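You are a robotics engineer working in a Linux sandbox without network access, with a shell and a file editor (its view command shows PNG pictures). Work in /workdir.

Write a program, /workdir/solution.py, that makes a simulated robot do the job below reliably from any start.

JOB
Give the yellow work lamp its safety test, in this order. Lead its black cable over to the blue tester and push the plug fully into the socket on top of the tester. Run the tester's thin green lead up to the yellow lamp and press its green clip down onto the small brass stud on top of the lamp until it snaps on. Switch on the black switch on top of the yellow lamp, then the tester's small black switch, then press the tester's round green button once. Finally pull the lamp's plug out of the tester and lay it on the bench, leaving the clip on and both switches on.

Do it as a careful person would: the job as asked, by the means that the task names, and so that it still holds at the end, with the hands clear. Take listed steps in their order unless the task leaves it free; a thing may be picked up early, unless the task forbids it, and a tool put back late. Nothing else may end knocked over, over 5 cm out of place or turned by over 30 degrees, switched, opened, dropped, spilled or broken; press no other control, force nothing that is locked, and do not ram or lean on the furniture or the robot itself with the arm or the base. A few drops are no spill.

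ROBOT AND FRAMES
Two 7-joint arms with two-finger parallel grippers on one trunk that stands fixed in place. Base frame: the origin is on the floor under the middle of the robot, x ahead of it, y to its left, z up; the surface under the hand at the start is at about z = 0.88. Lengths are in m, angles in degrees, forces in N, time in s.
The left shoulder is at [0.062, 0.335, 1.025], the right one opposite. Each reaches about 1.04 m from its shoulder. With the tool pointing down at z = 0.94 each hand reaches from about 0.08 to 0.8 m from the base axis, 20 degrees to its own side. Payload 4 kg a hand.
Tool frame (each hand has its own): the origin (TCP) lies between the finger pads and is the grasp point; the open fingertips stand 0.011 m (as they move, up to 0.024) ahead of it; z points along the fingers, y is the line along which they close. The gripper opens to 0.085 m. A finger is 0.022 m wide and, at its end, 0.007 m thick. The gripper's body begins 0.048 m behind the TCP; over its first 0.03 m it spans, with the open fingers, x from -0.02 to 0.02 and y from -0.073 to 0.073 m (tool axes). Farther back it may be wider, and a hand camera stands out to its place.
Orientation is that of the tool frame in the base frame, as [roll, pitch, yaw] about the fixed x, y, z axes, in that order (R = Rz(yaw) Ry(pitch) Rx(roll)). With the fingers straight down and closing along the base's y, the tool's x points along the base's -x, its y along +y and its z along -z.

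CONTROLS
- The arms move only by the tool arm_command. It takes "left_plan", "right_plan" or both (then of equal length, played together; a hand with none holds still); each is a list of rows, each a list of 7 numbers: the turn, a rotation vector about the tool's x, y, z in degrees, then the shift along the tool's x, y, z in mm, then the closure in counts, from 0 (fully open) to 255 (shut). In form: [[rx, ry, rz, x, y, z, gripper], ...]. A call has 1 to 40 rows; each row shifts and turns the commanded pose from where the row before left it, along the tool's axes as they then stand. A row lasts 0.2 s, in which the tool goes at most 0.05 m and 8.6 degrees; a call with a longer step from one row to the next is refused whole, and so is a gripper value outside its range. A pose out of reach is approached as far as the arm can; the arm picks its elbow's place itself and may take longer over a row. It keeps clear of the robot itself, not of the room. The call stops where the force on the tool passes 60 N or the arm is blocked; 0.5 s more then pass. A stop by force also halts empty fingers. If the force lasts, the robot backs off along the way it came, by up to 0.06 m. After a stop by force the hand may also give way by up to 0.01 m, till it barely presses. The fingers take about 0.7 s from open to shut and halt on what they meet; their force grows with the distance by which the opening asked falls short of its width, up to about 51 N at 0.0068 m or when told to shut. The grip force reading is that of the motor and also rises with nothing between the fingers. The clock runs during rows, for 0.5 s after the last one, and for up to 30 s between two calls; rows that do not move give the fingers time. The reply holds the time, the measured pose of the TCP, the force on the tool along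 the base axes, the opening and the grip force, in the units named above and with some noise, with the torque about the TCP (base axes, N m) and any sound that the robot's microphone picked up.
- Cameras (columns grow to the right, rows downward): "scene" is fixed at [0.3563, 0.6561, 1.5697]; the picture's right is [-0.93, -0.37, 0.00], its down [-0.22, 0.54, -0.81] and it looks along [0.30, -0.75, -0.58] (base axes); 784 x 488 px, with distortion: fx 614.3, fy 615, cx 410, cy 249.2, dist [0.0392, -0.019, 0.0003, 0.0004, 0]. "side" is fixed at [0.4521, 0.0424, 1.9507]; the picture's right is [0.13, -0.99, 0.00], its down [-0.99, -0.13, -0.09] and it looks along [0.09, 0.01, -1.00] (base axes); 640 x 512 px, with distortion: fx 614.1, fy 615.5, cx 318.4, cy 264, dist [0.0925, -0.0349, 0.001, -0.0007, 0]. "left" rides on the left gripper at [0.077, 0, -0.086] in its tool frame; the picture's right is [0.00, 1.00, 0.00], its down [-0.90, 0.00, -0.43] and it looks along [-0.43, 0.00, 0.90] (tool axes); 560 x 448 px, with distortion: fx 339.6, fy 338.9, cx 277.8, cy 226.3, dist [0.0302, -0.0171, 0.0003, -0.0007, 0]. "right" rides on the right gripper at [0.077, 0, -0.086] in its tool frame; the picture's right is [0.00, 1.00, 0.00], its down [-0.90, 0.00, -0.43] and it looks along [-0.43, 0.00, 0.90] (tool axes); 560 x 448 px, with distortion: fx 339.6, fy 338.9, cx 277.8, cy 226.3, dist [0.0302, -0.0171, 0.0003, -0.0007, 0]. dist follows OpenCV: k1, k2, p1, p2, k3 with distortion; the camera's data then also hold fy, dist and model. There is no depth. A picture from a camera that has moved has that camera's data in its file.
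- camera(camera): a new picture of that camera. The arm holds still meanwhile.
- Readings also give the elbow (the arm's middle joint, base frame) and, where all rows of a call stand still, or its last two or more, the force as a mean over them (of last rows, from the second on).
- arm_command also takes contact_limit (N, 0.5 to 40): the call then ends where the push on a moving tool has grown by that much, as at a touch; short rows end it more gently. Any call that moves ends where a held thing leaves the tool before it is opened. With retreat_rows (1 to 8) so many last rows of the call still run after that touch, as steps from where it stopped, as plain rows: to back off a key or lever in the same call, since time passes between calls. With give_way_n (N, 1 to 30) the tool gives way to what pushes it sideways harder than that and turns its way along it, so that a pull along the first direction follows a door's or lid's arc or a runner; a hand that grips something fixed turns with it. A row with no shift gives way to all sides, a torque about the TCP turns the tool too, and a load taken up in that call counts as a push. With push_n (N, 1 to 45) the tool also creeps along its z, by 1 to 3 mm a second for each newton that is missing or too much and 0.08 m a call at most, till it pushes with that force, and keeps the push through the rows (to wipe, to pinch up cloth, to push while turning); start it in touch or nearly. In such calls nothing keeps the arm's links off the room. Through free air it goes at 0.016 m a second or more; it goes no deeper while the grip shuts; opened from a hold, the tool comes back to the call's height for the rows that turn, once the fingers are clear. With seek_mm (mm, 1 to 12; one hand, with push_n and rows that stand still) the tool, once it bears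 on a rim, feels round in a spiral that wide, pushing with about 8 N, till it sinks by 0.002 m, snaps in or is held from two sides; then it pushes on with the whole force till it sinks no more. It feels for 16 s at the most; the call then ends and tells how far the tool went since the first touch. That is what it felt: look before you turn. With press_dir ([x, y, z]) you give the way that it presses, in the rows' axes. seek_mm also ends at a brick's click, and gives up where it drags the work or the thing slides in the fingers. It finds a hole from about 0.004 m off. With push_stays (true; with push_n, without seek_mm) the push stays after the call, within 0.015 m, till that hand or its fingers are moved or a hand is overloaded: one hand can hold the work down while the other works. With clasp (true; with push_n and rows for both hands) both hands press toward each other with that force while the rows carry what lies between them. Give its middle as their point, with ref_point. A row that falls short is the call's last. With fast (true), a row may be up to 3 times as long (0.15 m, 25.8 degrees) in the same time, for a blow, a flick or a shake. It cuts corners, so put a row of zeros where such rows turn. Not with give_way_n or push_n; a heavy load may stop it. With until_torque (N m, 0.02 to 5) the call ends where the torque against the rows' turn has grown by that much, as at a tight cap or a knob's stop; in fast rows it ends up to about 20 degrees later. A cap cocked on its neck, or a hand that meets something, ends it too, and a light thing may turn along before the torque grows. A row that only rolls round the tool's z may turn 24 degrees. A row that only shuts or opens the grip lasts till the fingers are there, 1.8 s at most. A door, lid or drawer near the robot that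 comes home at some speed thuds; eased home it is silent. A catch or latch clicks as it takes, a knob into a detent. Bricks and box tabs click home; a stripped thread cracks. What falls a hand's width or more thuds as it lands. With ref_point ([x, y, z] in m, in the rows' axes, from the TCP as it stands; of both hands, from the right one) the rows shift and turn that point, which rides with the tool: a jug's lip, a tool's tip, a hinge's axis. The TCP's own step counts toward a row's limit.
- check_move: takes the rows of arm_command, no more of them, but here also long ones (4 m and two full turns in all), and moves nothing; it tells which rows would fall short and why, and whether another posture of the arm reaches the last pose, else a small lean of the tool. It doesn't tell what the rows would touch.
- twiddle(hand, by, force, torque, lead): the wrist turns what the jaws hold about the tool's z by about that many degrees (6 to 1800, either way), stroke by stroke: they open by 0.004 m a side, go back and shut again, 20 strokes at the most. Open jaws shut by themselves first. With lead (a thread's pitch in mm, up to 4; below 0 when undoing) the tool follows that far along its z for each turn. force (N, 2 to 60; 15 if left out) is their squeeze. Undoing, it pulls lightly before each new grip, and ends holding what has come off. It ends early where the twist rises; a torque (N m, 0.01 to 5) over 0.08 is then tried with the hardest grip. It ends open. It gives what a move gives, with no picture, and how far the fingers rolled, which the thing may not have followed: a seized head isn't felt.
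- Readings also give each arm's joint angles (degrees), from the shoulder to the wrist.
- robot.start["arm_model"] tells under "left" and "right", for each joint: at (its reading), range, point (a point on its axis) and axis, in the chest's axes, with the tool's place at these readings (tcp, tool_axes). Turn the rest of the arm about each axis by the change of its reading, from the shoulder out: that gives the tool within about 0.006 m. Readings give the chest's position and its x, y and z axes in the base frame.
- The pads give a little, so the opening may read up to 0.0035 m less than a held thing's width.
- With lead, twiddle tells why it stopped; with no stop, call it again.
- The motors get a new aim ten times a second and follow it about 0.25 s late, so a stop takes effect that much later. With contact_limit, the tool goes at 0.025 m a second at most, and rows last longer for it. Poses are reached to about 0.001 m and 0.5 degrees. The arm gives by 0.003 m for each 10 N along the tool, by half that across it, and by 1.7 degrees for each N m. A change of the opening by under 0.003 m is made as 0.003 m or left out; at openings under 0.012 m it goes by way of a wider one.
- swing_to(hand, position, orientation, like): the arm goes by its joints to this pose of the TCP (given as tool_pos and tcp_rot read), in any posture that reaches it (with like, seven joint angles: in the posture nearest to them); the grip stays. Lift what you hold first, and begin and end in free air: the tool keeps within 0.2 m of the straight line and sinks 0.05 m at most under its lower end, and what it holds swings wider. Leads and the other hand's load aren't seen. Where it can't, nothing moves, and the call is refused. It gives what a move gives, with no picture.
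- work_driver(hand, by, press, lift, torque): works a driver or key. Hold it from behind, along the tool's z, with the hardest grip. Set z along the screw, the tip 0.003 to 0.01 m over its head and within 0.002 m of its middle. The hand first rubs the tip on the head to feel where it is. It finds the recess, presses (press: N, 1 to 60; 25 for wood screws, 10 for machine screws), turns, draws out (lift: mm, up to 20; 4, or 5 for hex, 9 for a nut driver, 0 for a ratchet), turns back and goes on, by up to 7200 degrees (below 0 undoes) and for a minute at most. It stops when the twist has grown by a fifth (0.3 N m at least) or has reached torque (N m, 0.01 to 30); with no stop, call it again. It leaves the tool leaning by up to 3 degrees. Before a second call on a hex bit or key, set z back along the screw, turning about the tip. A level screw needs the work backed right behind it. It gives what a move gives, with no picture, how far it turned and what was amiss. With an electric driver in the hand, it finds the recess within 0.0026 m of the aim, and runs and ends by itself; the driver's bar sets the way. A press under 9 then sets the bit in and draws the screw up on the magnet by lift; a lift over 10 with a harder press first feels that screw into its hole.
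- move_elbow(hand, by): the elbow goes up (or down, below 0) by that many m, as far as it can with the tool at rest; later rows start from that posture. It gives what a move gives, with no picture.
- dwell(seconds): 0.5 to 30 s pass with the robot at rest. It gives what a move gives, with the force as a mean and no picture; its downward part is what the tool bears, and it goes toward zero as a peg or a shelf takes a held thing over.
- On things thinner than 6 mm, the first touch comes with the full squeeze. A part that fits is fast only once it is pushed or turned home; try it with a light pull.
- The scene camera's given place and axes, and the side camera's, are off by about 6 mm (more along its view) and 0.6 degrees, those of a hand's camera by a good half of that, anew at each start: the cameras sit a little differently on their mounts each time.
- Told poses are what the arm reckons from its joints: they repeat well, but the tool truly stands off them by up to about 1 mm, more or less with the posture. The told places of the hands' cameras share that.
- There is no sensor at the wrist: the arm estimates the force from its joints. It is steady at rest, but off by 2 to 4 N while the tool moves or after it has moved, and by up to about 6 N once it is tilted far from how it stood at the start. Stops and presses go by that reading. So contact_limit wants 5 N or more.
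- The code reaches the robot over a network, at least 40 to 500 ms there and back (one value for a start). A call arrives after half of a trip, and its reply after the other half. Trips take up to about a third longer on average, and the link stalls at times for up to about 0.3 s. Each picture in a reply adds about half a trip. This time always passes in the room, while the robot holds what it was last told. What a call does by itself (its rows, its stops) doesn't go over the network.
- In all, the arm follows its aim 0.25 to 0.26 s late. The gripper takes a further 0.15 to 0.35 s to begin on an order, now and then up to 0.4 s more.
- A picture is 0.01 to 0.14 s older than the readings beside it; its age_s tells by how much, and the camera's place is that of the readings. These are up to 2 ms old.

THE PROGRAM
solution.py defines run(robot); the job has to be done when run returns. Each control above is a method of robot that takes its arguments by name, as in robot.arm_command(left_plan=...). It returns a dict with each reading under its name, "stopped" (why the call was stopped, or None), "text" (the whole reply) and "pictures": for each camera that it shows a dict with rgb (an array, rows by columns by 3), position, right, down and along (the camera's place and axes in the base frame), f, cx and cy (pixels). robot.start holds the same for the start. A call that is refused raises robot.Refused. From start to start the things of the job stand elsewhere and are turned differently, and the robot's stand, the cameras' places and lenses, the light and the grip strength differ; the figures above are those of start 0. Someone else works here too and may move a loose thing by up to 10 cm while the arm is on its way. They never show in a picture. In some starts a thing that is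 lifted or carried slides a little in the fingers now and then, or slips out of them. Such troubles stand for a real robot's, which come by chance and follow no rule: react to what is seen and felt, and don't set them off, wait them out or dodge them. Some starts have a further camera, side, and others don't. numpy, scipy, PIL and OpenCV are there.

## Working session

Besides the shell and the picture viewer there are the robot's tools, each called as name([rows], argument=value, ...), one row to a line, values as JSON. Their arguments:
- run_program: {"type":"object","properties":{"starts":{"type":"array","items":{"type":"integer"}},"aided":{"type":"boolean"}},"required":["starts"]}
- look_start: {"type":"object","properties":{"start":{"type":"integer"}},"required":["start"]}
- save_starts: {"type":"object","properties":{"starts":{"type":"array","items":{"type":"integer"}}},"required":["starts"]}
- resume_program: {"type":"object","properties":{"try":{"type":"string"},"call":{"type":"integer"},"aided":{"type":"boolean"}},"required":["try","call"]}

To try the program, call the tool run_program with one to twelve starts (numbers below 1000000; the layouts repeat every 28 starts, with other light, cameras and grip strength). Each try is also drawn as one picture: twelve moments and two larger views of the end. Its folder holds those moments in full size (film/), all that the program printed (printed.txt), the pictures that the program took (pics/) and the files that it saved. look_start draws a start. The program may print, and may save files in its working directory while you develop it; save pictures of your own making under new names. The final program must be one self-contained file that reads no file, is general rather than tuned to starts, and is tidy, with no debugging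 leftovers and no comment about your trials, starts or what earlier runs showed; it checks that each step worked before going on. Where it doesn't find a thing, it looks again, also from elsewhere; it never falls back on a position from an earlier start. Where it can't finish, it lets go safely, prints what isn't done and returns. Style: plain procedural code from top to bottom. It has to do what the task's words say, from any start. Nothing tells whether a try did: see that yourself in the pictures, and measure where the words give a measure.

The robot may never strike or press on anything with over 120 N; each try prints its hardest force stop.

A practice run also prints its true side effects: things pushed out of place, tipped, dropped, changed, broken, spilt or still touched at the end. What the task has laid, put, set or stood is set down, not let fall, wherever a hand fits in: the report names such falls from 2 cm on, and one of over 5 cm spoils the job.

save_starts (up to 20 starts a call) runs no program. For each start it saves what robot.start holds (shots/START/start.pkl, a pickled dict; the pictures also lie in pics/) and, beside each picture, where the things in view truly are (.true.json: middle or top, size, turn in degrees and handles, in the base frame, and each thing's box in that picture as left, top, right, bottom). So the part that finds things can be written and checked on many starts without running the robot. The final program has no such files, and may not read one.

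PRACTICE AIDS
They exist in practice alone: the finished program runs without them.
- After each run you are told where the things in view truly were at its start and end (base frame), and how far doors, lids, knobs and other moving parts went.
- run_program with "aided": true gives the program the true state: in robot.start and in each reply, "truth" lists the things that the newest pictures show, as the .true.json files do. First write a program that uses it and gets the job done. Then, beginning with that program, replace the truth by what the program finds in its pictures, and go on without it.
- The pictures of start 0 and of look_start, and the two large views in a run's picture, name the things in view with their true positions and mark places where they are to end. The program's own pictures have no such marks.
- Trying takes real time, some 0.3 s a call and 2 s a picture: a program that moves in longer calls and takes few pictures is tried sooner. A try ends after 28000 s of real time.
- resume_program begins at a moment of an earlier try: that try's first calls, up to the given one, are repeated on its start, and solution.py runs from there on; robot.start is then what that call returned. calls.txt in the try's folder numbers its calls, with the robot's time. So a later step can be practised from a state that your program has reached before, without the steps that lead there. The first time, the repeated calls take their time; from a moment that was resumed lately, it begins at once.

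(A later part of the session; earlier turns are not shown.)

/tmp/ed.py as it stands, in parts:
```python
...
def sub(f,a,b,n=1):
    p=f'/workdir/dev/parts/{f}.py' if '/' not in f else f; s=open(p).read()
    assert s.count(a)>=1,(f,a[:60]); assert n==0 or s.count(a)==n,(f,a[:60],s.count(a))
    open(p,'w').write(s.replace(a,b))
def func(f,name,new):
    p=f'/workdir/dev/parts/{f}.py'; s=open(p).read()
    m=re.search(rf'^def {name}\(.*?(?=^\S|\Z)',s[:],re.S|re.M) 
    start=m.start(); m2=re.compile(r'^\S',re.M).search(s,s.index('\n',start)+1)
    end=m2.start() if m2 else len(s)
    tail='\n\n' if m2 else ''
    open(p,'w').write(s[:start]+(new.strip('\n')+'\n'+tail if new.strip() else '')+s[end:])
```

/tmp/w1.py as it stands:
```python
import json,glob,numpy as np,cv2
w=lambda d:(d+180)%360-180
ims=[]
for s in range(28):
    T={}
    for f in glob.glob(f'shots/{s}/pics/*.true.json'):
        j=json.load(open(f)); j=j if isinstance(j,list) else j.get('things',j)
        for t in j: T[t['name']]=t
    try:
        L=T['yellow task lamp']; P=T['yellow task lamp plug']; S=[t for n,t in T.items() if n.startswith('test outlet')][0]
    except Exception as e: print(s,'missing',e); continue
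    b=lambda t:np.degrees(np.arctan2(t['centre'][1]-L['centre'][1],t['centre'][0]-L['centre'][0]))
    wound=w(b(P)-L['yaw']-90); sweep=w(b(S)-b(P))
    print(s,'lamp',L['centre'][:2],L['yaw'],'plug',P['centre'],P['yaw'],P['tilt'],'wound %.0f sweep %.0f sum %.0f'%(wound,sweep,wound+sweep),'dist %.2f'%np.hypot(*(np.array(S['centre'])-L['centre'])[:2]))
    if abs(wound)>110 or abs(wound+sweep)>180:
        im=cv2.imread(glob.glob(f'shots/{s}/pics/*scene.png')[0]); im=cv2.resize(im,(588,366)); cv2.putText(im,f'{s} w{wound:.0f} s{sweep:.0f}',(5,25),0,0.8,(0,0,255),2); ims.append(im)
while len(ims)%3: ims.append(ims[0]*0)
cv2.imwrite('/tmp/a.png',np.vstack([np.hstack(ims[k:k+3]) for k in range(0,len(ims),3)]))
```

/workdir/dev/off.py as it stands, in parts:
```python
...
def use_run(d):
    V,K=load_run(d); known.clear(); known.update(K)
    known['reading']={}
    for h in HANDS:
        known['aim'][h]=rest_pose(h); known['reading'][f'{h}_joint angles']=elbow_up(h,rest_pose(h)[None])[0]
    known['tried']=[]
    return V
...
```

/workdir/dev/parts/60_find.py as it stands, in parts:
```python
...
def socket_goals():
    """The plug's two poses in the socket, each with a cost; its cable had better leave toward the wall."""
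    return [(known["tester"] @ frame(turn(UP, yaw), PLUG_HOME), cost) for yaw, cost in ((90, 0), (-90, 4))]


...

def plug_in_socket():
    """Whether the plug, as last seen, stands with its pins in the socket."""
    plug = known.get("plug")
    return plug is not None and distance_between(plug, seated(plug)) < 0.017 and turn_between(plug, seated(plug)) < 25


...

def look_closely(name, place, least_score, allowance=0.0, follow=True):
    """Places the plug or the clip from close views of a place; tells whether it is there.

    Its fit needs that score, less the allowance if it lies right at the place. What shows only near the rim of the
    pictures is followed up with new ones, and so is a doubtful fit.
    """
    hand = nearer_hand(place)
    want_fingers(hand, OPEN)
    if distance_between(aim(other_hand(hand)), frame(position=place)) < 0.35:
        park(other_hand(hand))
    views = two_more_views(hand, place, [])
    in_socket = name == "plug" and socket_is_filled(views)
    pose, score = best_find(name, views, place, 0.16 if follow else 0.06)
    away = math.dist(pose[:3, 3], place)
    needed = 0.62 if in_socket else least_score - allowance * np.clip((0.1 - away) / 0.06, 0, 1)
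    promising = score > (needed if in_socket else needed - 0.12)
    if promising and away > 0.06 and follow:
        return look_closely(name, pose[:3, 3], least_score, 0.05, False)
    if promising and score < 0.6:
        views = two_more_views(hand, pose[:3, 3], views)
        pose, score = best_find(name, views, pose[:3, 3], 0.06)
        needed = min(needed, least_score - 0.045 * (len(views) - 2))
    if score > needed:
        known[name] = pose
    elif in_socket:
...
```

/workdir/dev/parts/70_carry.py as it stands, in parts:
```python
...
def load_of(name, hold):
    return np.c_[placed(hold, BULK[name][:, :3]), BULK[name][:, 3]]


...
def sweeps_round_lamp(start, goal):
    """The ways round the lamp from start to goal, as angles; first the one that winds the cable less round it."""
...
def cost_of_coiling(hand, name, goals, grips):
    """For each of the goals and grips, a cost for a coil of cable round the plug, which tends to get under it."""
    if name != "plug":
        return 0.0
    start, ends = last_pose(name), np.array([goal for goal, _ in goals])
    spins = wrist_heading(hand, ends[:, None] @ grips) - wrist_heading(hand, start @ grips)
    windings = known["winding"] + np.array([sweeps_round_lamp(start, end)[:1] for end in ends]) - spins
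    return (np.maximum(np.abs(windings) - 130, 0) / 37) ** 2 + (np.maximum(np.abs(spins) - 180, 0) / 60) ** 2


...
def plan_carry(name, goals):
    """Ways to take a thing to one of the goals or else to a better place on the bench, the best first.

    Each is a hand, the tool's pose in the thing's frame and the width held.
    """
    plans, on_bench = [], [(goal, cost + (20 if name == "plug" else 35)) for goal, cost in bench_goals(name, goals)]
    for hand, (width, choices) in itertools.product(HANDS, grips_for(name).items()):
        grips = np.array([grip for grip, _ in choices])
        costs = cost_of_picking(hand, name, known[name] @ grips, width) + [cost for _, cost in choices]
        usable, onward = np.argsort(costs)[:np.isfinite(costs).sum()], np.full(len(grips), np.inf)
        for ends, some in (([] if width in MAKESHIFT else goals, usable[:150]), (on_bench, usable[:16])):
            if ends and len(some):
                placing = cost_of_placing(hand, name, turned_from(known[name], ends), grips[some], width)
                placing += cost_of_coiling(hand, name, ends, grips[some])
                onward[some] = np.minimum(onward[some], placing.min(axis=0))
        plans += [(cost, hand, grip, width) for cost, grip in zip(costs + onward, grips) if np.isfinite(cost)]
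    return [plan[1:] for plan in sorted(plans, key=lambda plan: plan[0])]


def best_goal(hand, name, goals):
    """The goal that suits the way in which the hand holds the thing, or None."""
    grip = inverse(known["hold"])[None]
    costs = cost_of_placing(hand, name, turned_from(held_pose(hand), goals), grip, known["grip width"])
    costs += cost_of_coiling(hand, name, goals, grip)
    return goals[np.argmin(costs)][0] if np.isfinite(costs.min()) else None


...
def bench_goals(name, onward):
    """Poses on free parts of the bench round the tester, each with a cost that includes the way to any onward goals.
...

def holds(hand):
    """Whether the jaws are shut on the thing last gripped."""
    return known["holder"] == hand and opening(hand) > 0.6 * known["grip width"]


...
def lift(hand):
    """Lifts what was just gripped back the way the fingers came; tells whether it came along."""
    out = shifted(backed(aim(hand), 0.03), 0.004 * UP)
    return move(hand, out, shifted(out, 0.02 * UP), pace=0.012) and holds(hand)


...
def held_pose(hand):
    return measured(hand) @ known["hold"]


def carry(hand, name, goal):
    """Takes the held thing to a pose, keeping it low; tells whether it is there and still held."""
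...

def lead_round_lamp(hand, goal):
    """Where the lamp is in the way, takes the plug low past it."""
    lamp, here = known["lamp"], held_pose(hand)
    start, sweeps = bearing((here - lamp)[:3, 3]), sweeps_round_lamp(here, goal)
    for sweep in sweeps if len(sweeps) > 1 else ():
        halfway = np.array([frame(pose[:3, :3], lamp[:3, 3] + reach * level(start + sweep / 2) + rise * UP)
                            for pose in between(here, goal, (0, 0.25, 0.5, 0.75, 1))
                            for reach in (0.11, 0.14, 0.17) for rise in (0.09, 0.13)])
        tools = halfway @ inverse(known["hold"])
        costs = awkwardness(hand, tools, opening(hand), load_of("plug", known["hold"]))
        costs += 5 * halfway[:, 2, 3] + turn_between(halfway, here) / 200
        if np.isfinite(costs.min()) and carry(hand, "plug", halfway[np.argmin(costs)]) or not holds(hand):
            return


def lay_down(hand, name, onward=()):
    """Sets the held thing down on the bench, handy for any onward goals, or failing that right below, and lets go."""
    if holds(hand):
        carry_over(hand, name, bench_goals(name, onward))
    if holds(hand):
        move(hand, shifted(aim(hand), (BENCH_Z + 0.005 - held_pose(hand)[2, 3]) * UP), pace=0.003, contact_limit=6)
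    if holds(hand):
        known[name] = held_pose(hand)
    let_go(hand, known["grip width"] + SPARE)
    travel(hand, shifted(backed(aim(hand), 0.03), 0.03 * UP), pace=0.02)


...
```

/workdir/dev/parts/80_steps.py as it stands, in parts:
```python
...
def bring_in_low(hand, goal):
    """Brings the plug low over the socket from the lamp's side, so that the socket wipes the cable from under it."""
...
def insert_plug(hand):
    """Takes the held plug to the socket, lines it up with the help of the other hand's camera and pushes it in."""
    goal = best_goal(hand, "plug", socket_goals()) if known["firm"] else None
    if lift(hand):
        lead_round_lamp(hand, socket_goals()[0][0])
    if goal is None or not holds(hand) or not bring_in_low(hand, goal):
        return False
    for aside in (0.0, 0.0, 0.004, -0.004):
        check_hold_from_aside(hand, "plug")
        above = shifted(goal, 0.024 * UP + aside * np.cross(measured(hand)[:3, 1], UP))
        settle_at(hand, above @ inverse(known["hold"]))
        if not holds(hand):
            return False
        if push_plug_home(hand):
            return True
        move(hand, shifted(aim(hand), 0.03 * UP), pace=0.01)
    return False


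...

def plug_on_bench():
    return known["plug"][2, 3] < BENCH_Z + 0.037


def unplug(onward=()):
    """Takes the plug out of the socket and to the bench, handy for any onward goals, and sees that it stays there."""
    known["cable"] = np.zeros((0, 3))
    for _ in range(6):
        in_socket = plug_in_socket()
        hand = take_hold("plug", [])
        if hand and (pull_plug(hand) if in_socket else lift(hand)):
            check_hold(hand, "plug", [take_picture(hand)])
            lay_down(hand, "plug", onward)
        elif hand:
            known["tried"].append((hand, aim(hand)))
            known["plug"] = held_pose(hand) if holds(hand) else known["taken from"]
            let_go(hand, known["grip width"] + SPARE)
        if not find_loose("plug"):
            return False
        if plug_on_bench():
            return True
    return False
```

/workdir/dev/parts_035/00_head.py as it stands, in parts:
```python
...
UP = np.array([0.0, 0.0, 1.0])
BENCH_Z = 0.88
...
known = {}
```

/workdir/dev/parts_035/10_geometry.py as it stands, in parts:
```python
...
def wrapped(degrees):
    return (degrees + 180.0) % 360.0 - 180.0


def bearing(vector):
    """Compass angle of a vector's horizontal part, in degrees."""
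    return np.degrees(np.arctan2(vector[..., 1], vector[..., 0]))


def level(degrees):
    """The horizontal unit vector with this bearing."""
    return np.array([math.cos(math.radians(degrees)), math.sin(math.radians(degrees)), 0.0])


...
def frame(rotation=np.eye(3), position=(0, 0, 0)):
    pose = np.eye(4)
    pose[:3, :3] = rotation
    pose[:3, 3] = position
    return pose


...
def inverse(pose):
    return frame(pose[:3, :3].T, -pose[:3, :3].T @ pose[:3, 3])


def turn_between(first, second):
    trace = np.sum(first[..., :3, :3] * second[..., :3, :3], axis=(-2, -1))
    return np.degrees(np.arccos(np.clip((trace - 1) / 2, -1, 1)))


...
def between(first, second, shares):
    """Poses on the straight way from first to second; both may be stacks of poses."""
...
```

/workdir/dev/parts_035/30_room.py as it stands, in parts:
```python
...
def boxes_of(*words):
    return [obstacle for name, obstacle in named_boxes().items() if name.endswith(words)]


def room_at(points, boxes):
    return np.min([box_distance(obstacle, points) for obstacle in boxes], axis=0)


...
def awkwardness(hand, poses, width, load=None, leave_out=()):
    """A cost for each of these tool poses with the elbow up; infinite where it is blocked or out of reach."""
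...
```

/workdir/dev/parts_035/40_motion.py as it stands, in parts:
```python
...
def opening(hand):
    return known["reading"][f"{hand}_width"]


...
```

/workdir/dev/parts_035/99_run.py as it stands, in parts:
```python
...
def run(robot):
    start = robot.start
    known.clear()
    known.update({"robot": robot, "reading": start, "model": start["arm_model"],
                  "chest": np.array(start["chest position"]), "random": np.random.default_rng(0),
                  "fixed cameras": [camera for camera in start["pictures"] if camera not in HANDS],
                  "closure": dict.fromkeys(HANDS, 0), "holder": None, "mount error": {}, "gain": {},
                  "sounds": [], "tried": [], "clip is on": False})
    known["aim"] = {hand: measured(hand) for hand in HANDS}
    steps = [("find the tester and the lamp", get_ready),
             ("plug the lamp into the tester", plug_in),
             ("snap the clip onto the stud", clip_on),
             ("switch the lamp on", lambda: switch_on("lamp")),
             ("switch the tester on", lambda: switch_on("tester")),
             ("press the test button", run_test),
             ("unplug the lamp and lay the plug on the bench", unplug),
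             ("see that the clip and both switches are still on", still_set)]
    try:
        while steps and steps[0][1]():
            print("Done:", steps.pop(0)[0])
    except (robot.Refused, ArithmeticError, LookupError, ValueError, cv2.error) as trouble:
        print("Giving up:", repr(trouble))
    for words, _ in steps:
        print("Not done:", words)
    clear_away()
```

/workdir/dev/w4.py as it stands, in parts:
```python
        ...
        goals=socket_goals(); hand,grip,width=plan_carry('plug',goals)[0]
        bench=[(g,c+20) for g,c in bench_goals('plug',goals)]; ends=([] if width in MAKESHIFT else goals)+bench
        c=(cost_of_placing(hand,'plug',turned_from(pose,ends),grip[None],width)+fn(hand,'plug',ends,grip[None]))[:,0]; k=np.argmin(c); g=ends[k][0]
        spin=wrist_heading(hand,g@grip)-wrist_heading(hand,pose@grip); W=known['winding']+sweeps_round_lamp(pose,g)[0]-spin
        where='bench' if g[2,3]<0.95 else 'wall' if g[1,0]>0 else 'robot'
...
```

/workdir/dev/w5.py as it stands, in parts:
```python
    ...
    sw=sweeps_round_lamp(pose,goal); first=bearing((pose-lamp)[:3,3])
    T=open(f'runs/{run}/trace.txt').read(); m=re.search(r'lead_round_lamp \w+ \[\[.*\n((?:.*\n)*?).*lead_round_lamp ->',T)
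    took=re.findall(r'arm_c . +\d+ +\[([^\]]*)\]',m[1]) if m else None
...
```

```bash
cd /workdir; cat dev/ed.py; python3 - <<'E'
import sys; sys.path.insert(0,'dev')
from ed import *
func('70_carry','sweeps_round_lamp','''def sweep_round_lamp(start, goal):
    """The angle by which the plug goes round the lamp from start to goal, the way that winds the cable less round it.

    Between the lamp and the wall there has to be room for the hand.
    """
    lamp = known["lamp"]
    back, first, last = (bearing(way) for way in (lamp[:3, 1], (start - lamp)[:3, 3], (goal - lamp)[:3, 3]))
    wound, short = wrapped(first - back), wrapped(last - first)

    def cost(sweep):
        cramped = room_at(lamp[:3, 3] + 0.11 * level(first + sweep / 2), boxes_of("wall")) < 0.1
        return abs(wound + sweep) + abs(sweep) + 1000 * cramped

    return short if abs(short) < 110 else min(short, short - math.copysign(360, short), key=cost)
''')
sub('70_carry','np.array([sweeps_round_lamp(start, end)[:1] for end in ends])','np.array([[sweep_round_lamp(start, end)] for end in ends])')
func('70_carry','lead_round_lamp','''def lead_round_lamp(hand, goal):
    """Where the lamp is in the way, takes the plug low past it."""
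    lamp, here = known["lamp"], held_pose(hand)
    start, sweep = bearing((here - lamp)[:3, 3]), sweep_round_lamp(here, goal)
    if abs(sweep) >= 110:
        halfway = np.array([frame(pose[:3, :3], lamp[:3, 3] + reach * level(start + sweep / 2) + rise * UP)
                            for pose in between(here, goal, (0, 0.25, 0.5, 0.75, 1))
                            for reach in (0.11, 0.14, 0.17) for rise in (0.09, 0.13)])
        costs = awkwardness(hand, halfway @ inverse(known["hold"]), opening(hand), load_of("plug", known["hold"]))
        costs += 5 * halfway[:, 2, 3] + turn_between(halfway, here) / 200
        if np.isfinite(costs.min()):
            carry(hand, "plug", halfway[np.argmin(costs)])
''')
sub('70_carry','''    plans, on_bench = [], [(goal, cost + (20 if name == "plug" else 35)) for goal, cost in bench_goals(name, goals)]
''','''    plans, on_bench = [], stopovers(name, goals)
''')
sub('70_carry','''def holds(hand):''','''def stopovers(name, goals):
    """The poses on the bench, dearer by the new grip that they take, and the more so the more there have been."""
    surcharge = (20 if name == "plug" else 35) + 5 * known["laid down"].count(name)
    return [(pose, cost + surcharge) for pose, cost in bench_goals(name, goals)]


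def holds(hand):''')
sub('70_carry','''    if holds(hand):
        known[name] = held_pose(hand)
    let_go''','''    if holds(hand):
        known[name] = held_pose(hand)
        known["laid down"].append(name)
    let_go''')
sub('99_run','"sounds": [], "tried": [], ','"sounds": [], "tried": [], "laid down": [], ')
sub('80_steps','''    goal = best_goal(hand, "plug", socket_goals()) if known["firm"] else None
    if lift(hand):
        lead_round_lamp(hand, socket_goals()[0][0])
    if goal is None or not holds(hand) or not bring_in_low(hand, goal):
''','''    goal = best_goal(hand, "plug", socket_goals() + stopovers("plug", socket_goals())) if known["firm"] else None
    if lift(hand):
        lead_round_lamp(hand, socket_goals()[0][0])
    if goal is None or on_bench(goal) or not holds(hand) or not bring_in_low(hand, goal):
''')
sub('80_steps','''def plug_on_bench():
    return known["plug"][2, 3] < BENCH_Z + 0.037


''','')
sub('80_steps','if plug_on_bench():','if on_bench(known["plug"]):')
sub('60_find','''def plug_in_socket():''','''def on_bench(plug):
    return plug[2, 3] < BENCH_Z + 0.037


def plug_in_socket():''')
sub('70_carry','plans, on_bench = [], stopovers(name, goals)','plans, halts = [], stopovers(name, goals)')
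sub('70_carry','(on_bench, usable[:16])','(halts, usable[:16])')
sub('60_find','allowance=0.0, follow=True','allowance=0.0, widely=True')
sub('60_find','0.16 if follow else 0.06','0.16 if widely else 0.06')
sub('60_find','away > 0.06 and follow','away > 0.06 and widely')
E
sed -i "s/sweeps_round_lamp(pose,g)\[0\]/sweep_round_lamp(pose,g)/; s/bench=\[(g,c+20) for g,c in bench_goals('plug',goals)\]/bench=stopovers('plug',goals)/" dev/w4.py
sed -i "s/    known\['tried'\]=\[\]/    known['tried']=[]; known['laid down']=[]/" dev/off.py
(python3 dev/w4.py 0 1 2 3 4 5 6 7 8 9 10 11 12 13 > /tmp/o1 2>&1 & python3 dev/w4.py 14 15 16 17 18 19 20 21 22 23 24 25 26 27 > /tmp/o2 2>&1; wait); cat /tmp/o1 /tmp/o2
```

```text
import re,sys
def sub(f,a,b,n=1):
    p=f'/workdir/dev/parts/{f}.py' if '/' not in f else f; s=open(p).read()
    assert s.count(a)>=1,(f,a[:60]); assert n==0 or s.count(a)==n,(f,a[:60],s.count(a))
    open(p,'w').write(s.replace(a,b))
def func(f,name,new):
    p=f'/workdir/dev/parts/{f}.py'; s=open(p).read()
    m=re.search(rf'^def {name}\(.*?(?=^\S|\Z)',s[:],re.S|re.M) 
    start=m.start(); m2=re.compile(r'^\S',re.M).search(s,s.index('\n',start)+1)
    end=m2.start() if m2 else len(s)
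    tail='\n\n' if m2 else ''
    open(p,'w').write(s[:start]+(new.strip('\n')+'\n'+tail if new.strip() else '')+s[end:])
L0 W0 62 | l40 lean 40 wall spin -89 W 94 pick 0.7 place 3.6 q7 [-7. 74.] | l40 lean 40 wall spin -89 W 94 pick 0.7 place 3.6 q7 [-7. 74.]
L1 W0 42 | l40 lean 50 wall spin -96 W 100 pick 0.1 place 5.1 q7 [-54.  84.] | l40 lean 50 wall spin -96 W 100 pick 0.1 place 5.1 q7 [-54.  84.]
L2 W0 69 | r36 lean 40 wall spin -78 W 90 pick 0.6 place 3.3 q7 [ 63. -70.] | r36 lean 40 wall spin -78 W 90 pick 0.6 place 3.3 q7 [ 63. -70.]
L3 W0 -121 | r36 lean 10 wall spin 127 W -276 pick 2.0 place 2.3 q7 [-156.  -13.] | r36 lean 20 robot spin -53 W -96 pick 0.0 place 5.2 q7 [ 29. -25.]
L4 W0 58 | r36 lean 40 wall spin -82 W 78 pick 4.9 place 2.7 q7 [ 77. -77.] | r36 lean 40 wall spin -82 W 78 pick 4.9 place 2.7 q7 [ 77. -77.]
L5 W0 -34 | r36 lean 20 robot spin 14 W -79 pick 0.1 place 4.9 q7 [-42. -16.] | r36 lean 20 robot spin 14 W -79 pick 0.1 place 4.9 q7 [-42. -16.]
L6 W0 46 | l40 lean 40 wall spin -116 W 113 pick 0.5 place 4.7 q7 [-54.  70.] | l40 lean 40 wall spin -116 W 113 pick 0.5 place 4.7 q7 [-54.  70.]
L7 W0 4 | l36 lean 40 robot spin 26 W -90 pick 0.7 place 7.1 q7 [ 39. -79.] | l36 lean 40 robot spin 26 W -90 pick 0.7 place 7.1 q7 [ 39. -79.]
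L8 W0 67 | l40 lean 40 wall spin -95 W 109 pick 0.2 place 4.5 q7 [-6. 69.] | l40 lean 40 wall spin -95 W 109 pick 0.2 place 4.5 q7 [-6. 69.]
L9 W0 135 | l36 lean 50 wall spin 8 W 105 pick 0.5 place 4.9 q7 [-20. -82.] | l36 lean 50 wall spin 8 W 105 pick 0.5 place 4.9 q7 [-20. -82.]
L10 W0 -91 | r36 lean 10 wall spin 148 W -264 pick 2.0 place 2.6 q7 [-153.  -11.] | r36 lean 10 robot spin -32 W -84 pick 0.8 place 5.6 q7 [27. -8.]
L11 W0 6 | r40 lean 40 robot spin 82 W -124 pick 0.2 place 6.2 q7 [-22. 108.] | r40 lean 40 robot spin 82 W -124 pick 0.2 place 6.2 q7 [-22. 108.]
L12 W0 -127 | l36 lean 30 wall spin 85 W -282 pick 0.7 place 2.8 q7 [ 88. -66.] | l36 lean 30 wall spin -275 W 78 pick 1.2 place 5.4 q7 [-92. 114.]
L13 W0 164 | l36 lean 30 wall spin 38 W 80 pick 1.1 place 2.8 q7 [ 12. -65.] | l36 lean 30 wall spin 38 W 80 pick 1.1 place 2.8 q7 [ 12. -65.]
L14 W0 126 | r36 lean 40 wall spin 10 W 83 pick 0.8 place 3.0 q7 [-40. -40.] | r36 lean 40 wall spin 10 W 83 pick 0.8 place 3.0 q7 [-40. -40.]
L15 W0 5 | l10 lean 30 bench spin -96 W -107 pick 0.6 place 28.6 q7 [-44.  28.] | l10 lean 30 bench spin -96 W -107 pick 0.6 place 28.6 q7 [-44.  28.]
L16 W0 63 | l36 lean 40 wall spin 78 W 52 pick 0.1 place 4.5 q7 [ 90. -65.] | l36 lean 40 wall spin 78 W 52 pick 0.1 place 4.5 q7 [ 90. -65.]
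L17 W0 158 | l36 lean 30 wall spin 8 W 90 pick 0.3 place 2.7 q7 [-15. -65.] | l36 lean 30 wall spin 8 W 90 pick 0.3 place 2.7 q7 [-15. -65.]
L18 W0 73 | l40 lean 50 wall spin -74 W 110 pick 0.3 place 4.8 q7 [22. 84.] | l40 lean 50 wall spin -74 W 110 pick 0.3 place 4.8 q7 [22. 84.]
L19 W0 268 | l36 lean 30 wall spin 17 W 416 pick 1.0 place 2.6 q7 [ 13. -65.] | l36 lean 20 bench spin 107 W 273 pick 1.0 place 38.3 q7 [  10. -125.]
L20 W0 156 | r10 lean 36 bench spin -157 W 455 pick 0.8 place 24.1 q7 [ 31. -25.] | r10 lean 36 bench spin 68 W 153 pick 0.8 place 25.2 q7 [ 31. 126.]
L21 W0 64 | r40 lean 40 wall spin -75 W 109 pick 0.2 place 1.7 q7 [115.  54.] | r40 lean 40 wall spin -75 W 109 pick 0.2 place 1.7 q7 [115.  54.]
L22 W0 -83 | r36 lean 30 robot spin 9 W -123 pick 1.1 place 6.6 q7 [144. 147.] | r36 lean 30 robot spin 9 W -123 pick 1.1 place 6.6 q7 [144. 147.]
L23 W0 -4 | l36 lean 30 robot spin 54 W -78 pick 0.0 place 7.5 q7 [ 45. -59.] | l36 lean 30 robot spin 54 W -78 pick 0.0 place 7.5 q7 [ 45. -59.]
L24 W0 -119 | r40 lean 40 wall spin 117 W -281 pick 0.3 place 2.4 q7 [-69. 110.] | r40 lean 40 wall spin -243 W 79 pick 0.3 place 3.5 q7 [111. -70.]
L25 W0 -24 | r36 lean 40 robot spin 18 W -76 pick 0.8 place 7.0 q7 [-52. -39.] | r36 lean 40 robot spin 18 W -76 pick 0.8 place 7.0 q7 [-52. -39.]
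L26 W0 15 | r40 lean 40 wall spin 205 W -267 pick 0.1 place 2.9 q7 [-118.   55.] | r40 lean 40 wall spin -155 W 93 pick 0.0 place 3.2 q7 [  62. -125.]
L27 W0 -135 | r40 lean 40 wall spin 68 W -258 pick 0.2 place 1.8 q7 [  1. 110.] | l36 lean 60 wall spin -293 W 103 pick 0.7 place 9.6 q7 [-93.  73.]
```

```bash
cd /workdir; cat dev/build.sh; dev/build.sh dev/trace.py; python3 -c "import ast;ast.parse(open('solution.py').read())"; grep -n "sweeps_round\|plug_on_bench\|follow_lead" dev/trace.py dev/parts/*; cat dev/trace.py
```

```text
#!/bin/bash
cd /workdir
cat dev/parts/*.py "$@" > solution.py
python3 -m py_compile solution.py && wc -l solution.py
2138 solution.py


# ---- development tracing
import warnings; warnings.simplefilter("ignore")
import pickle, time as _time, builtins, traceback
_LINES = []
def _log(*a): _LINES.append(" ".join(map(str, a)))
def print(*a): _log(*a); builtins.print(*a)
LOG = {"views": [], "depth": 0}
def _short(x):
    if isinstance(x, np.ndarray) and x.shape == (4, 4):
        return f"[{np.round(x[:3, 3] * 1000, 1).tolist()} {np.round(Rotation.from_matrix(x[:3, :3]).as_euler('xyz', degrees=True), 1).tolist()}]"
    if isinstance(x, np.ndarray): return str(np.round(x, 3).tolist()) if x.size < 7 else f"arr{x.shape}"
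    if isinstance(x, dict): return f"v{x.get('id')}" if 'rgb' in x else 'dict'
    if isinstance(x, (list, tuple)): return "(" + ",".join(_short(y) for y in x[:3]) + (f"..{len(x)})" if len(x) > 3 else ")")
    if isinstance(x, float): return f"{x:.3f}"
    return 'fn' if callable(x) else str(x)
def _say(*a): _log(f"{known['reading']['time_s']:6.1f}", "  " * LOG["depth"], *a)
def _wrap(name, enter=True):
    f = globals()[name]
    def g(*a, **k):
        if enter: _say(name, *[_short(x) for x in a]); LOG["depth"] += 1
        t = _time.process_time()
        try: r = f(*a, **k)
        finally:
            if enter: LOG["depth"] -= 1
        if not (name == 'fit' and LOG.get('quiet')):
            _say(name, *([] if enter else [_short(x) for x in a if not (isinstance(x, tuple) and len(x) in (3, 6))][:3]), "->", _short(r), *([f"cpu {_time.process_time() - t:.1f}"] if _time.process_time() - t > 0.5 else []))
        return r
    globals()[name] = g
_pose_in = pose_in
def pose_in(*a):
    LOG['quiet'] = True
    try: return _pose_in(*a)
    finally: LOG['quiet'] = False
for _n in "spread_cable bring_in_low check_hold swing_elbow_in close_on still_set pull_plug map_cable survey find_tester find_lamp find_loose check_lamp take_hold lay_down insert_plug push_plug_home snap_clip turn_lever lead_round_lamp switch_on run_test press_on_plug put_away unplug".split(): _wrap(_n)
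for _n in "best_find fit pose_in likely_places plan_carry best_goal switch_is_on socket_is_filled clip_is_on stud_evidence cable_near travel".split(): _wrap(_n, False)
_move = move
def move(hand, *poses, **k):
    q = joints(hand)[None]; a = arm_chain(hand, q)[0][0]
    if len(poses) == 3 and 'contact_limit' not in k:
        for p in poses:
            for g in between(a, p, np.arange(1, 16) / 15): q = step_joints(hand, q, g[None], 3)
            a = p
    r = _move(hand, *poses, **k)
    if len(poses) == 3 and 'contact_limit' not in k:
        e = np.linalg.norm(arm_chain(hand, q)[1][0, 3] - arm_chain(hand, joints(hand)[None])[1][0, 3])
        if e > 0.03: _say('ELBOW OFF', round(e, 3), 'predicted', np.round(q[0]).astype(int).tolist())
    return r
_display = display
def display(hand):
    d = _display(hand); _say('display', round(float(d @ LOG.get('d', d)), 2)); LOG['d'] = d; return d
class _Spy:
    def __init__(self, robot): self.r = robot; self.Refused = robot.Refused; self.start = robot.start; self.n = 0
    def __getattr__(self, name):
        def call(**k):
            self.n += 1
            r = getattr(self.r, name)(**k)
            if name == 'camera':
                LOG['truth'] = r.get('truth', []); return r
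            hs = [h for h in HANDS if h + '_plan' in k or k.get('hand') == h] or ['left']; h = hs[0]
            extra = [l[:60] for l in r['text'].split('\n') if l and not l.startswith(('left_', 'right_', 'left joints', 'right joints', 'chest', 'time_s', 'stops so'))]
            _log(f"{r['time_s']:6.1f}", "  " * LOG["depth"], f"#{self.n}", name[:5], ''.join(x[0].upper() for x in hs), len(k.get(h + '_plan', [])), {a: b for a, b in k.items() if a in ('push_n', 'seek_mm', 'contact_limit')} or '',
                  np.round(np.array(r[h + '_tool_pos']) * 1000, 1).tolist(), r[h + '_tcp_rot'], 'q', np.round(r[h + '_joint angles']).astype(int).tolist(), 'F', r[h + '_wrist_force'], 'w', r[h + '_width'], extra or '')
            return r
        return call
_take_picture = take_picture
def take_picture(camera):
    v = _take_picture(camera); v['id'] = known['robot'].n; v['truth'] = LOG.get('truth'); LOG['views'].append(v)
    ts = [f"{t['name'].split()[-1]} {t['centre']} y{t.get('yaw')} t{t.get('tilt')}" for t in v['truth'] or [] if t['name'] in ('yellow task lamp plug', 'green earth clip', 'yellow task lamp')]
    _say(f"#{v['id']} pic", camera, *(ts if LOG['depth'] != 1 or 'tester' in known else []))
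    return v
_run = run
def run(robot):
    try: _run(_Spy(robot))
    finally:
        open('trace.txt', 'w').write("\n".join(_LINES) + "\n")
        keep = lambda v: {k: x for k, x in v.items() if k not in ('black', 'yellow', 'green', 'blue', 'red', 'rgb')}
        pickle.dump({'views': [keep(v) for v in LOG['views']], 'known': {k: x for k, x in known.items() if k not in ('robot', 'survey', 'reading')}}, open('views.pkl', 'wb'))
```

run_program(starts=[159,143,150,152,160,164,166,167,155,151,144,162])

```text
start 159: the program ran to its end; ended at 442 s after 123 calls; force stops 0; side effects: none; picture: runs/036_start159/film.png
truly, at the start (base frame, m): yellow task lamp plug middle [0.792, 0.241, 0.902], turned 73.0 degrees; test outlet on top of the appliance tester middle [0.55, -0.195, 0.958], turned 90.0 degrees; yellow task lamp middle [0.746, 0.103, 0.967], turned -162.0 degrees; yellow task lamp switch middle [0.744, 0.108, 1.06], turned to -0.0 degrees (shut 0.0, open 60.0); appliance tester power switch middle [0.515, -0.035, 0.95], turned to -0.0 degrees (shut 0.0, open 60.0); appliance tester test button middle [0.52, -0.09, 0.944], slid to -0.0 (shut 0.0, open 0.004); voltage pen switch middle [0.367, -0.333, 0.908], turned to -0.0 degrees (shut 0.0, open 60.0); voltage pen middle [0.357, -0.385, 0.891], turned 170.0 degrees; heat gun dial middle [0.455, -0.6, 1.095], turned to 0.0 degrees (shut 0.0, open 120.0); electrician bench second drawer middle [0.476, -0.312, 0.762], slid to 0.0 (shut 0.0, open 0.34); earth test lead middle [0.409, -0.034, 0.883]; heat gun lead middle [0.712, -0.528, 1.041]; green earth clip middle [0.47, 0.12, 0.897], turned -90.0 degrees; ceiling rose middle [0.71, 0.21, 1.467], turned -88.0 degrees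; red task lamp switch middle [0.595, 0.43, 1.06], turned to -0.0 degrees (shut 0.0, open 60.0); white flex offcut middle [0.332, 0.025, 0.883]
truly, at the end (base frame, m): yellow task lamp plug middle [0.798, 0.223, 0.898], turned 92.0 degrees; test outlet on top of the appliance tester middle [0.55, -0.195, 0.958], turned 90.0 degrees; yellow task lamp middle [0.746, 0.103, 0.967], turned -162.0 degrees; yellow task lamp switch middle [0.745, 0.108, 1.06], turned to -0.0 degrees (shut 0.0, open 60.0); appliance tester power switch middle [0.515, -0.035, 0.95], turned to -0.0 degrees (shut 0.0, open 60.0); appliance tester test button middle [0.52, -0.09, 0.944], slid to -0.0 (shut 0.0, open 0.004); red task lamp switch middle [0.595, 0.43, 1.06], turned to -0.0 degrees (shut 0.0, open 60.0); heat gun dial middle [0.455, -0.6, 1.095], turned to 0.0 degrees (shut 0.0, open 120.0); ceiling rose middle [0.71, 0.31, 1.467], turned -89.0 degrees; ceiling rose middle [0.71, 0.41, 1.467], turned -89.0 degrees; red task lamp middle [0.6, 0.43, 0.967], turned -90.0 degrees; voltage pen switch middle [0.367, -0.333, 0.908], turned to -0.0 degrees (shut 0.0, open 60.0); ceiling rose middle [0.71, 0.21, 1.467], turned -88.0 degrees; voltage pen middle [0.357, -0.385, 0.891], turned 170.0 degrees; heat gun lead middle [0.712, -0.528, 1.041]; ceiling rose middle [0.808, 0.31, 1.467], turned -86.0 degrees
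truly, parts that move: yellow task lamp switch turns from 0 (shut) to 60 (open) degrees: -0 at the start, -0 to -0 on the way, -0 at the end; appliance tester power switch turns from 0 (shut) to 60 (open) degrees: -0 at the start, -0 to -0 on the way, -0 at the end; appliance tester test button slides from 0 (shut) to 4 (open) mm: -0 at the start, -0 to -0 on the way, -0 at the end; voltage pen switch turns from 0 (shut) to 60 (open) degrees: -0 at the start, -0 to -0 on the way, -0 at the end; heat gun dial turns from 0 (shut) to 120 (open) degrees: 0 at the start, 0 to 0 on the way, 0 at the end; electrician bench second drawer slides from 0 (shut) to 340 (open) mm: 0 at the start, 0 to 0 on the way, 0 at the end; red task lamp switch turns from 0 (shut) to 60 (open) degrees: -0 at the start, -0 to -0 on the way, -0 at the end
Done: find the tester and the lamp
Not done: plug the lamp into the tester
Not done: snap the clip onto the stud
Not done: switch the lamp on
Not done: switch the tester on
Not done: press the test button
Not done: unplug the lamp and lay the plug on the bench
Not done: see that the clip and both switches are still on

start 143: the program ran to its end; ended at 313 s after 139 calls; force stops 0; side effects: none; picture: runs/036_start143/film.png
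truly, at the start (base frame, m): yellow task lamp plug middle [0.685, 0.065, 0.902], turned -36.0 degrees; test outlet on top of the appliance tester middle [0.55, -0.195, 0.958], turned 90.0 degrees; yellow task lamp middle [0.598, 0.276, 0.967], turned 106.0 degrees; yellow task lamp switch middle [0.603, 0.277, 1.06], turned to -0.0 degrees (shut 0.0, open 60.0); appliance tester power switch middle [0.515, -0.035, 0.95], turned to -0.0 degrees (shut 0.0, open 60.0); appliance tester test button middle [0.52, -0.09, 0.944], slid to -0.0 (shut 0.0, open 0.004); voltage pen switch middle [0.367, -0.333, 0.908], turned to -0.0 degrees (shut 0.0, open 60.0); voltage pen middle [0.357, -0.385, 0.891], turned 170.0 degrees; heat gun dial middle [0.455, -0.6, 1.095], turned to 0.0 degrees (shut 0.0, open 120.0); electrician bench second drawer middle [0.476, -0.312, 0.762], slid to 0.0 (shut 0.0, open 0.34); earth test lead middle [0.407, -0.034, 0.883]; heat gun lead middle [0.712, -0.528, 1.041]; red task lamp switch middle [0.595, 0.43, 1.06], turned to -0.0 degrees (shut 0.0, open 60.0); green earth clip middle [0.459, 0.117, 0.897], turned -94.0 degrees; white flex offcut middle [0.332, 0.025, 0.883]; ceiling rose middle [0.71, 0.21, 1.467], turned -88.0 degrees
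truly, at the end (base frame, m): yellow task lamp plug middle [0.728, -0.051, 0.901], turned -73.0 degrees; test outlet on top of the appliance tester middle [0.55, -0.195, 0.958], turned 90.0 degrees; yellow task lamp middle [0.6, 0.275, 0.967], turned 107.0 degrees; yellow task lamp switch middle [0.595, 0.274, 1.06], turned to 60.0 degrees (shut 0.0, open 60.0); appliance tester power switch middle [0.525, -0.035, 0.95], turned to 60.0 degrees (shut 0.0, open 60.0); appliance tester test button middle [0.52, -0.09, 0.944], slid to -0.0 (shut 0.0, open 0.004); green earth clip middle [0.588, 0.313, 1.071], turned -49.0 degrees; red task lamp switch middle [0.595, 0.43, 1.06], turned to -0.0 degrees (shut 0.0, open 60.0); heat gun dial middle [0.455, -0.6, 1.095], turned to 0.0 degrees (shut 0.0, open 120.0); ceiling rose middle [0.71, 0.41, 1.467], turned -89.0 degrees; ceiling rose middle [0.71, 0.31, 1.467], turned -89.0 degrees; red task lamp middle [0.6, 0.43, 0.967], turned -90.0 degrees; cross screwdriver middle [0.703, -0.25, 1.465], turned -92.0 degrees; voltage pen switch middle [0.367, -0.333, 0.908], turned to -0.0 degrees (shut 0.0, open 60.0); ceiling rose middle [0.71, 0.21, 1.467], turned -88.0 degrees; voltage pen middle [0.357, -0.385, 0.891], turned 170.0 degrees
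truly, parts that move: yellow task lamp switch turns from 0 (shut) to 60 (open) degrees: -0 at the start, -0 to 60 on the way, 60 at the end; appliance tester power switch turns from 0 (shut) to 60 (open) degrees: -0 at the start, -0 to 60 on the way, 60 at the end; appliance tester test button slides from 0 (shut) to 4 (open) mm: -0 at the start, -0 to 3.7 on the way, -0 at the end; voltage pen switch turns from 0 (shut) to 60 (open) degrees: -0 at the start, -0 to -0 on the way, -0 at the end; heat gun dial turns from 0 (shut) to 120 (open) degrees: 0 at the start, 0 to 0 on the way, 0 at the end; electrician bench second drawer slides from 0 (shut) to 340 (open) mm: 0 at the start, 0 to 0 on the way, 0 at the end; red task lamp switch turns from 0 (shut) to 60 (open) degrees: -0 at the start, -0 to -0 on the way, -0 at the end; electrician bench first drawer slides from 0 (shut) to 340 (open) mm: 0 at the start, 0 to 0 on the way, 0 at the end
Done: find the tester and the lamp
Done: plug the lamp into the tester
Done: snap the clip onto the stud
Done: switch the lamp on
Done: switch the tester on
Done: press the test button
Done: unplug the lamp and lay the plug on the bench
Done: see that the clip and both switches are still on

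start 150: the program ran to its end; ended at 362 s after 150 calls; force stops 0; side effects: none; picture: runs/036_start150/film.png
truly, at the start (base frame, m): yellow task lamp plug middle [0.792, -0.186, 0.9], turned -58.0 degrees; test outlet on top of the appliance tester middle [0.6, -0.245, 0.958], turned 90.0 degrees; yellow task lamp middle [0.555, 0.208, 0.967], turned 13.0 degrees; yellow task lamp switch middle [0.556, 0.203, 1.06], turned to -0.0 degrees (shut 0.0, open 60.0); appliance tester power switch middle [0.565, -0.085, 0.95], turned to -0.0 degrees (shut 0.0, open 60.0); appliance tester test button middle [0.57, -0.14, 0.944], slid to -0.0 (shut 0.0, open 0.004); voltage pen switch middle [0.417, -0.383, 0.908], turned to -0.0 degrees (shut 0.0, open 60.0); voltage pen middle [0.407, -0.435, 0.891], turned 170.0 degrees; heat gun dial middle [0.505, -0.65, 1.095], turned to 0.0 degrees (shut 0.0, open 120.0); earth test lead middle [0.459, -0.084, 0.883]; white flex offcut middle [0.382, -0.025, 0.883]; electrician bench second drawer middle [0.526, -0.362, 0.762], slid to 0.0 (shut 0.0, open 0.34); green earth clip middle [0.52, 0.07, 0.897], turned -90.0 degrees; red task lamp switch middle [0.645, 0.38, 1.06], turned to -0.0 degrees (shut 0.0, open 60.0)
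truly, at the end (base frame, m): yellow task lamp plug middle [0.796, -0.144, 0.9], turned -55.0 degrees; test outlet on top of the appliance tester middle [0.6, -0.245, 0.958], turned 90.0 degrees; yellow task lamp middle [0.555, 0.209, 0.967], turned 13.0 degrees; yellow task lamp switch middle [0.554, 0.213, 1.06], turned to 60.0 degrees (shut 0.0, open 60.0); appliance tester power switch middle [0.575, -0.085, 0.95], turned to 60.0 degrees (shut 0.0, open 60.0); appliance tester test button middle [0.57, -0.14, 0.944], slid to -0.0 (shut 0.0, open 0.004); green earth clip middle [0.594, 0.218, 1.071], turned -11.0 degrees; red task lamp switch middle [0.645, 0.38, 1.06], turned to -0.0 degrees (shut 0.0, open 60.0); heat gun dial middle [0.505, -0.65, 1.095], turned to 0.0 degrees (shut 0.0, open 120.0); voltage pen switch middle [0.417, -0.383, 0.908], turned to -0.0 degrees (shut 0.0, open 60.0); red task lamp middle [0.65, 0.38, 0.967], turned -90.0 degrees; voltage pen middle [0.407, -0.435, 0.891], turned 170.0 degrees; cross screwdriver middle [0.753, -0.3, 1.465], turned -92.0 degrees; ceiling rose middle [0.76, 0.26, 1.467], turned -89.0 degrees; ceiling rose middle [0.76, 0.16, 1.467], turned -88.0 degrees
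truly, parts that move: yellow task lamp switch turns from 0 (shut) to 60 (open) degrees: -0 at the start, -0 to 60 on the way, 60 at the end; appliance tester power switch turns from 0 (shut) to 60 (open) degrees: -0 at the start, -0 to 60 on the way, 60 at the end; appliance tester test button slides from 0 (shut) to 4 (open) mm: -0 at the start, -0 to 3.5 on the way, -0 at the end; voltage pen switch turns from 0 (shut) to 60 (open) degrees: -0 at the start, -0 to -0 on the way, -0 at the end; heat gun dial turns from 0 (shut) to 120 (open) degrees: 0 at the start, 0 to 0 on the way, 0 at the end; electrician bench second drawer slides from 0 (shut) to 340 (open) mm: 0 at the start, 0 to 0 on the way, 0 at the end; red task lamp switch turns from 0 (shut) to 60 (open) degrees: -0 at the start, -0 to -0 on the way, -0 at the end; electrician bench first drawer slides from 0 (shut) to 340 (open) mm: 0 at the start, 0 to 0 on the way, 0 at the end
Done: find the tester and the lamp
Done: plug the lamp into the tester
Done: snap the clip onto the stud
Done: switch the lamp on
Done: switch the tester on
Done: press the test button
Done: unplug the lamp and lay the plug on the bench
Done: see that the clip and both switches are still on

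start 152: the program ran to its end; ended at 345 s after 137 calls; force stops 0; side effects: none; picture: runs/036_start152/film.png
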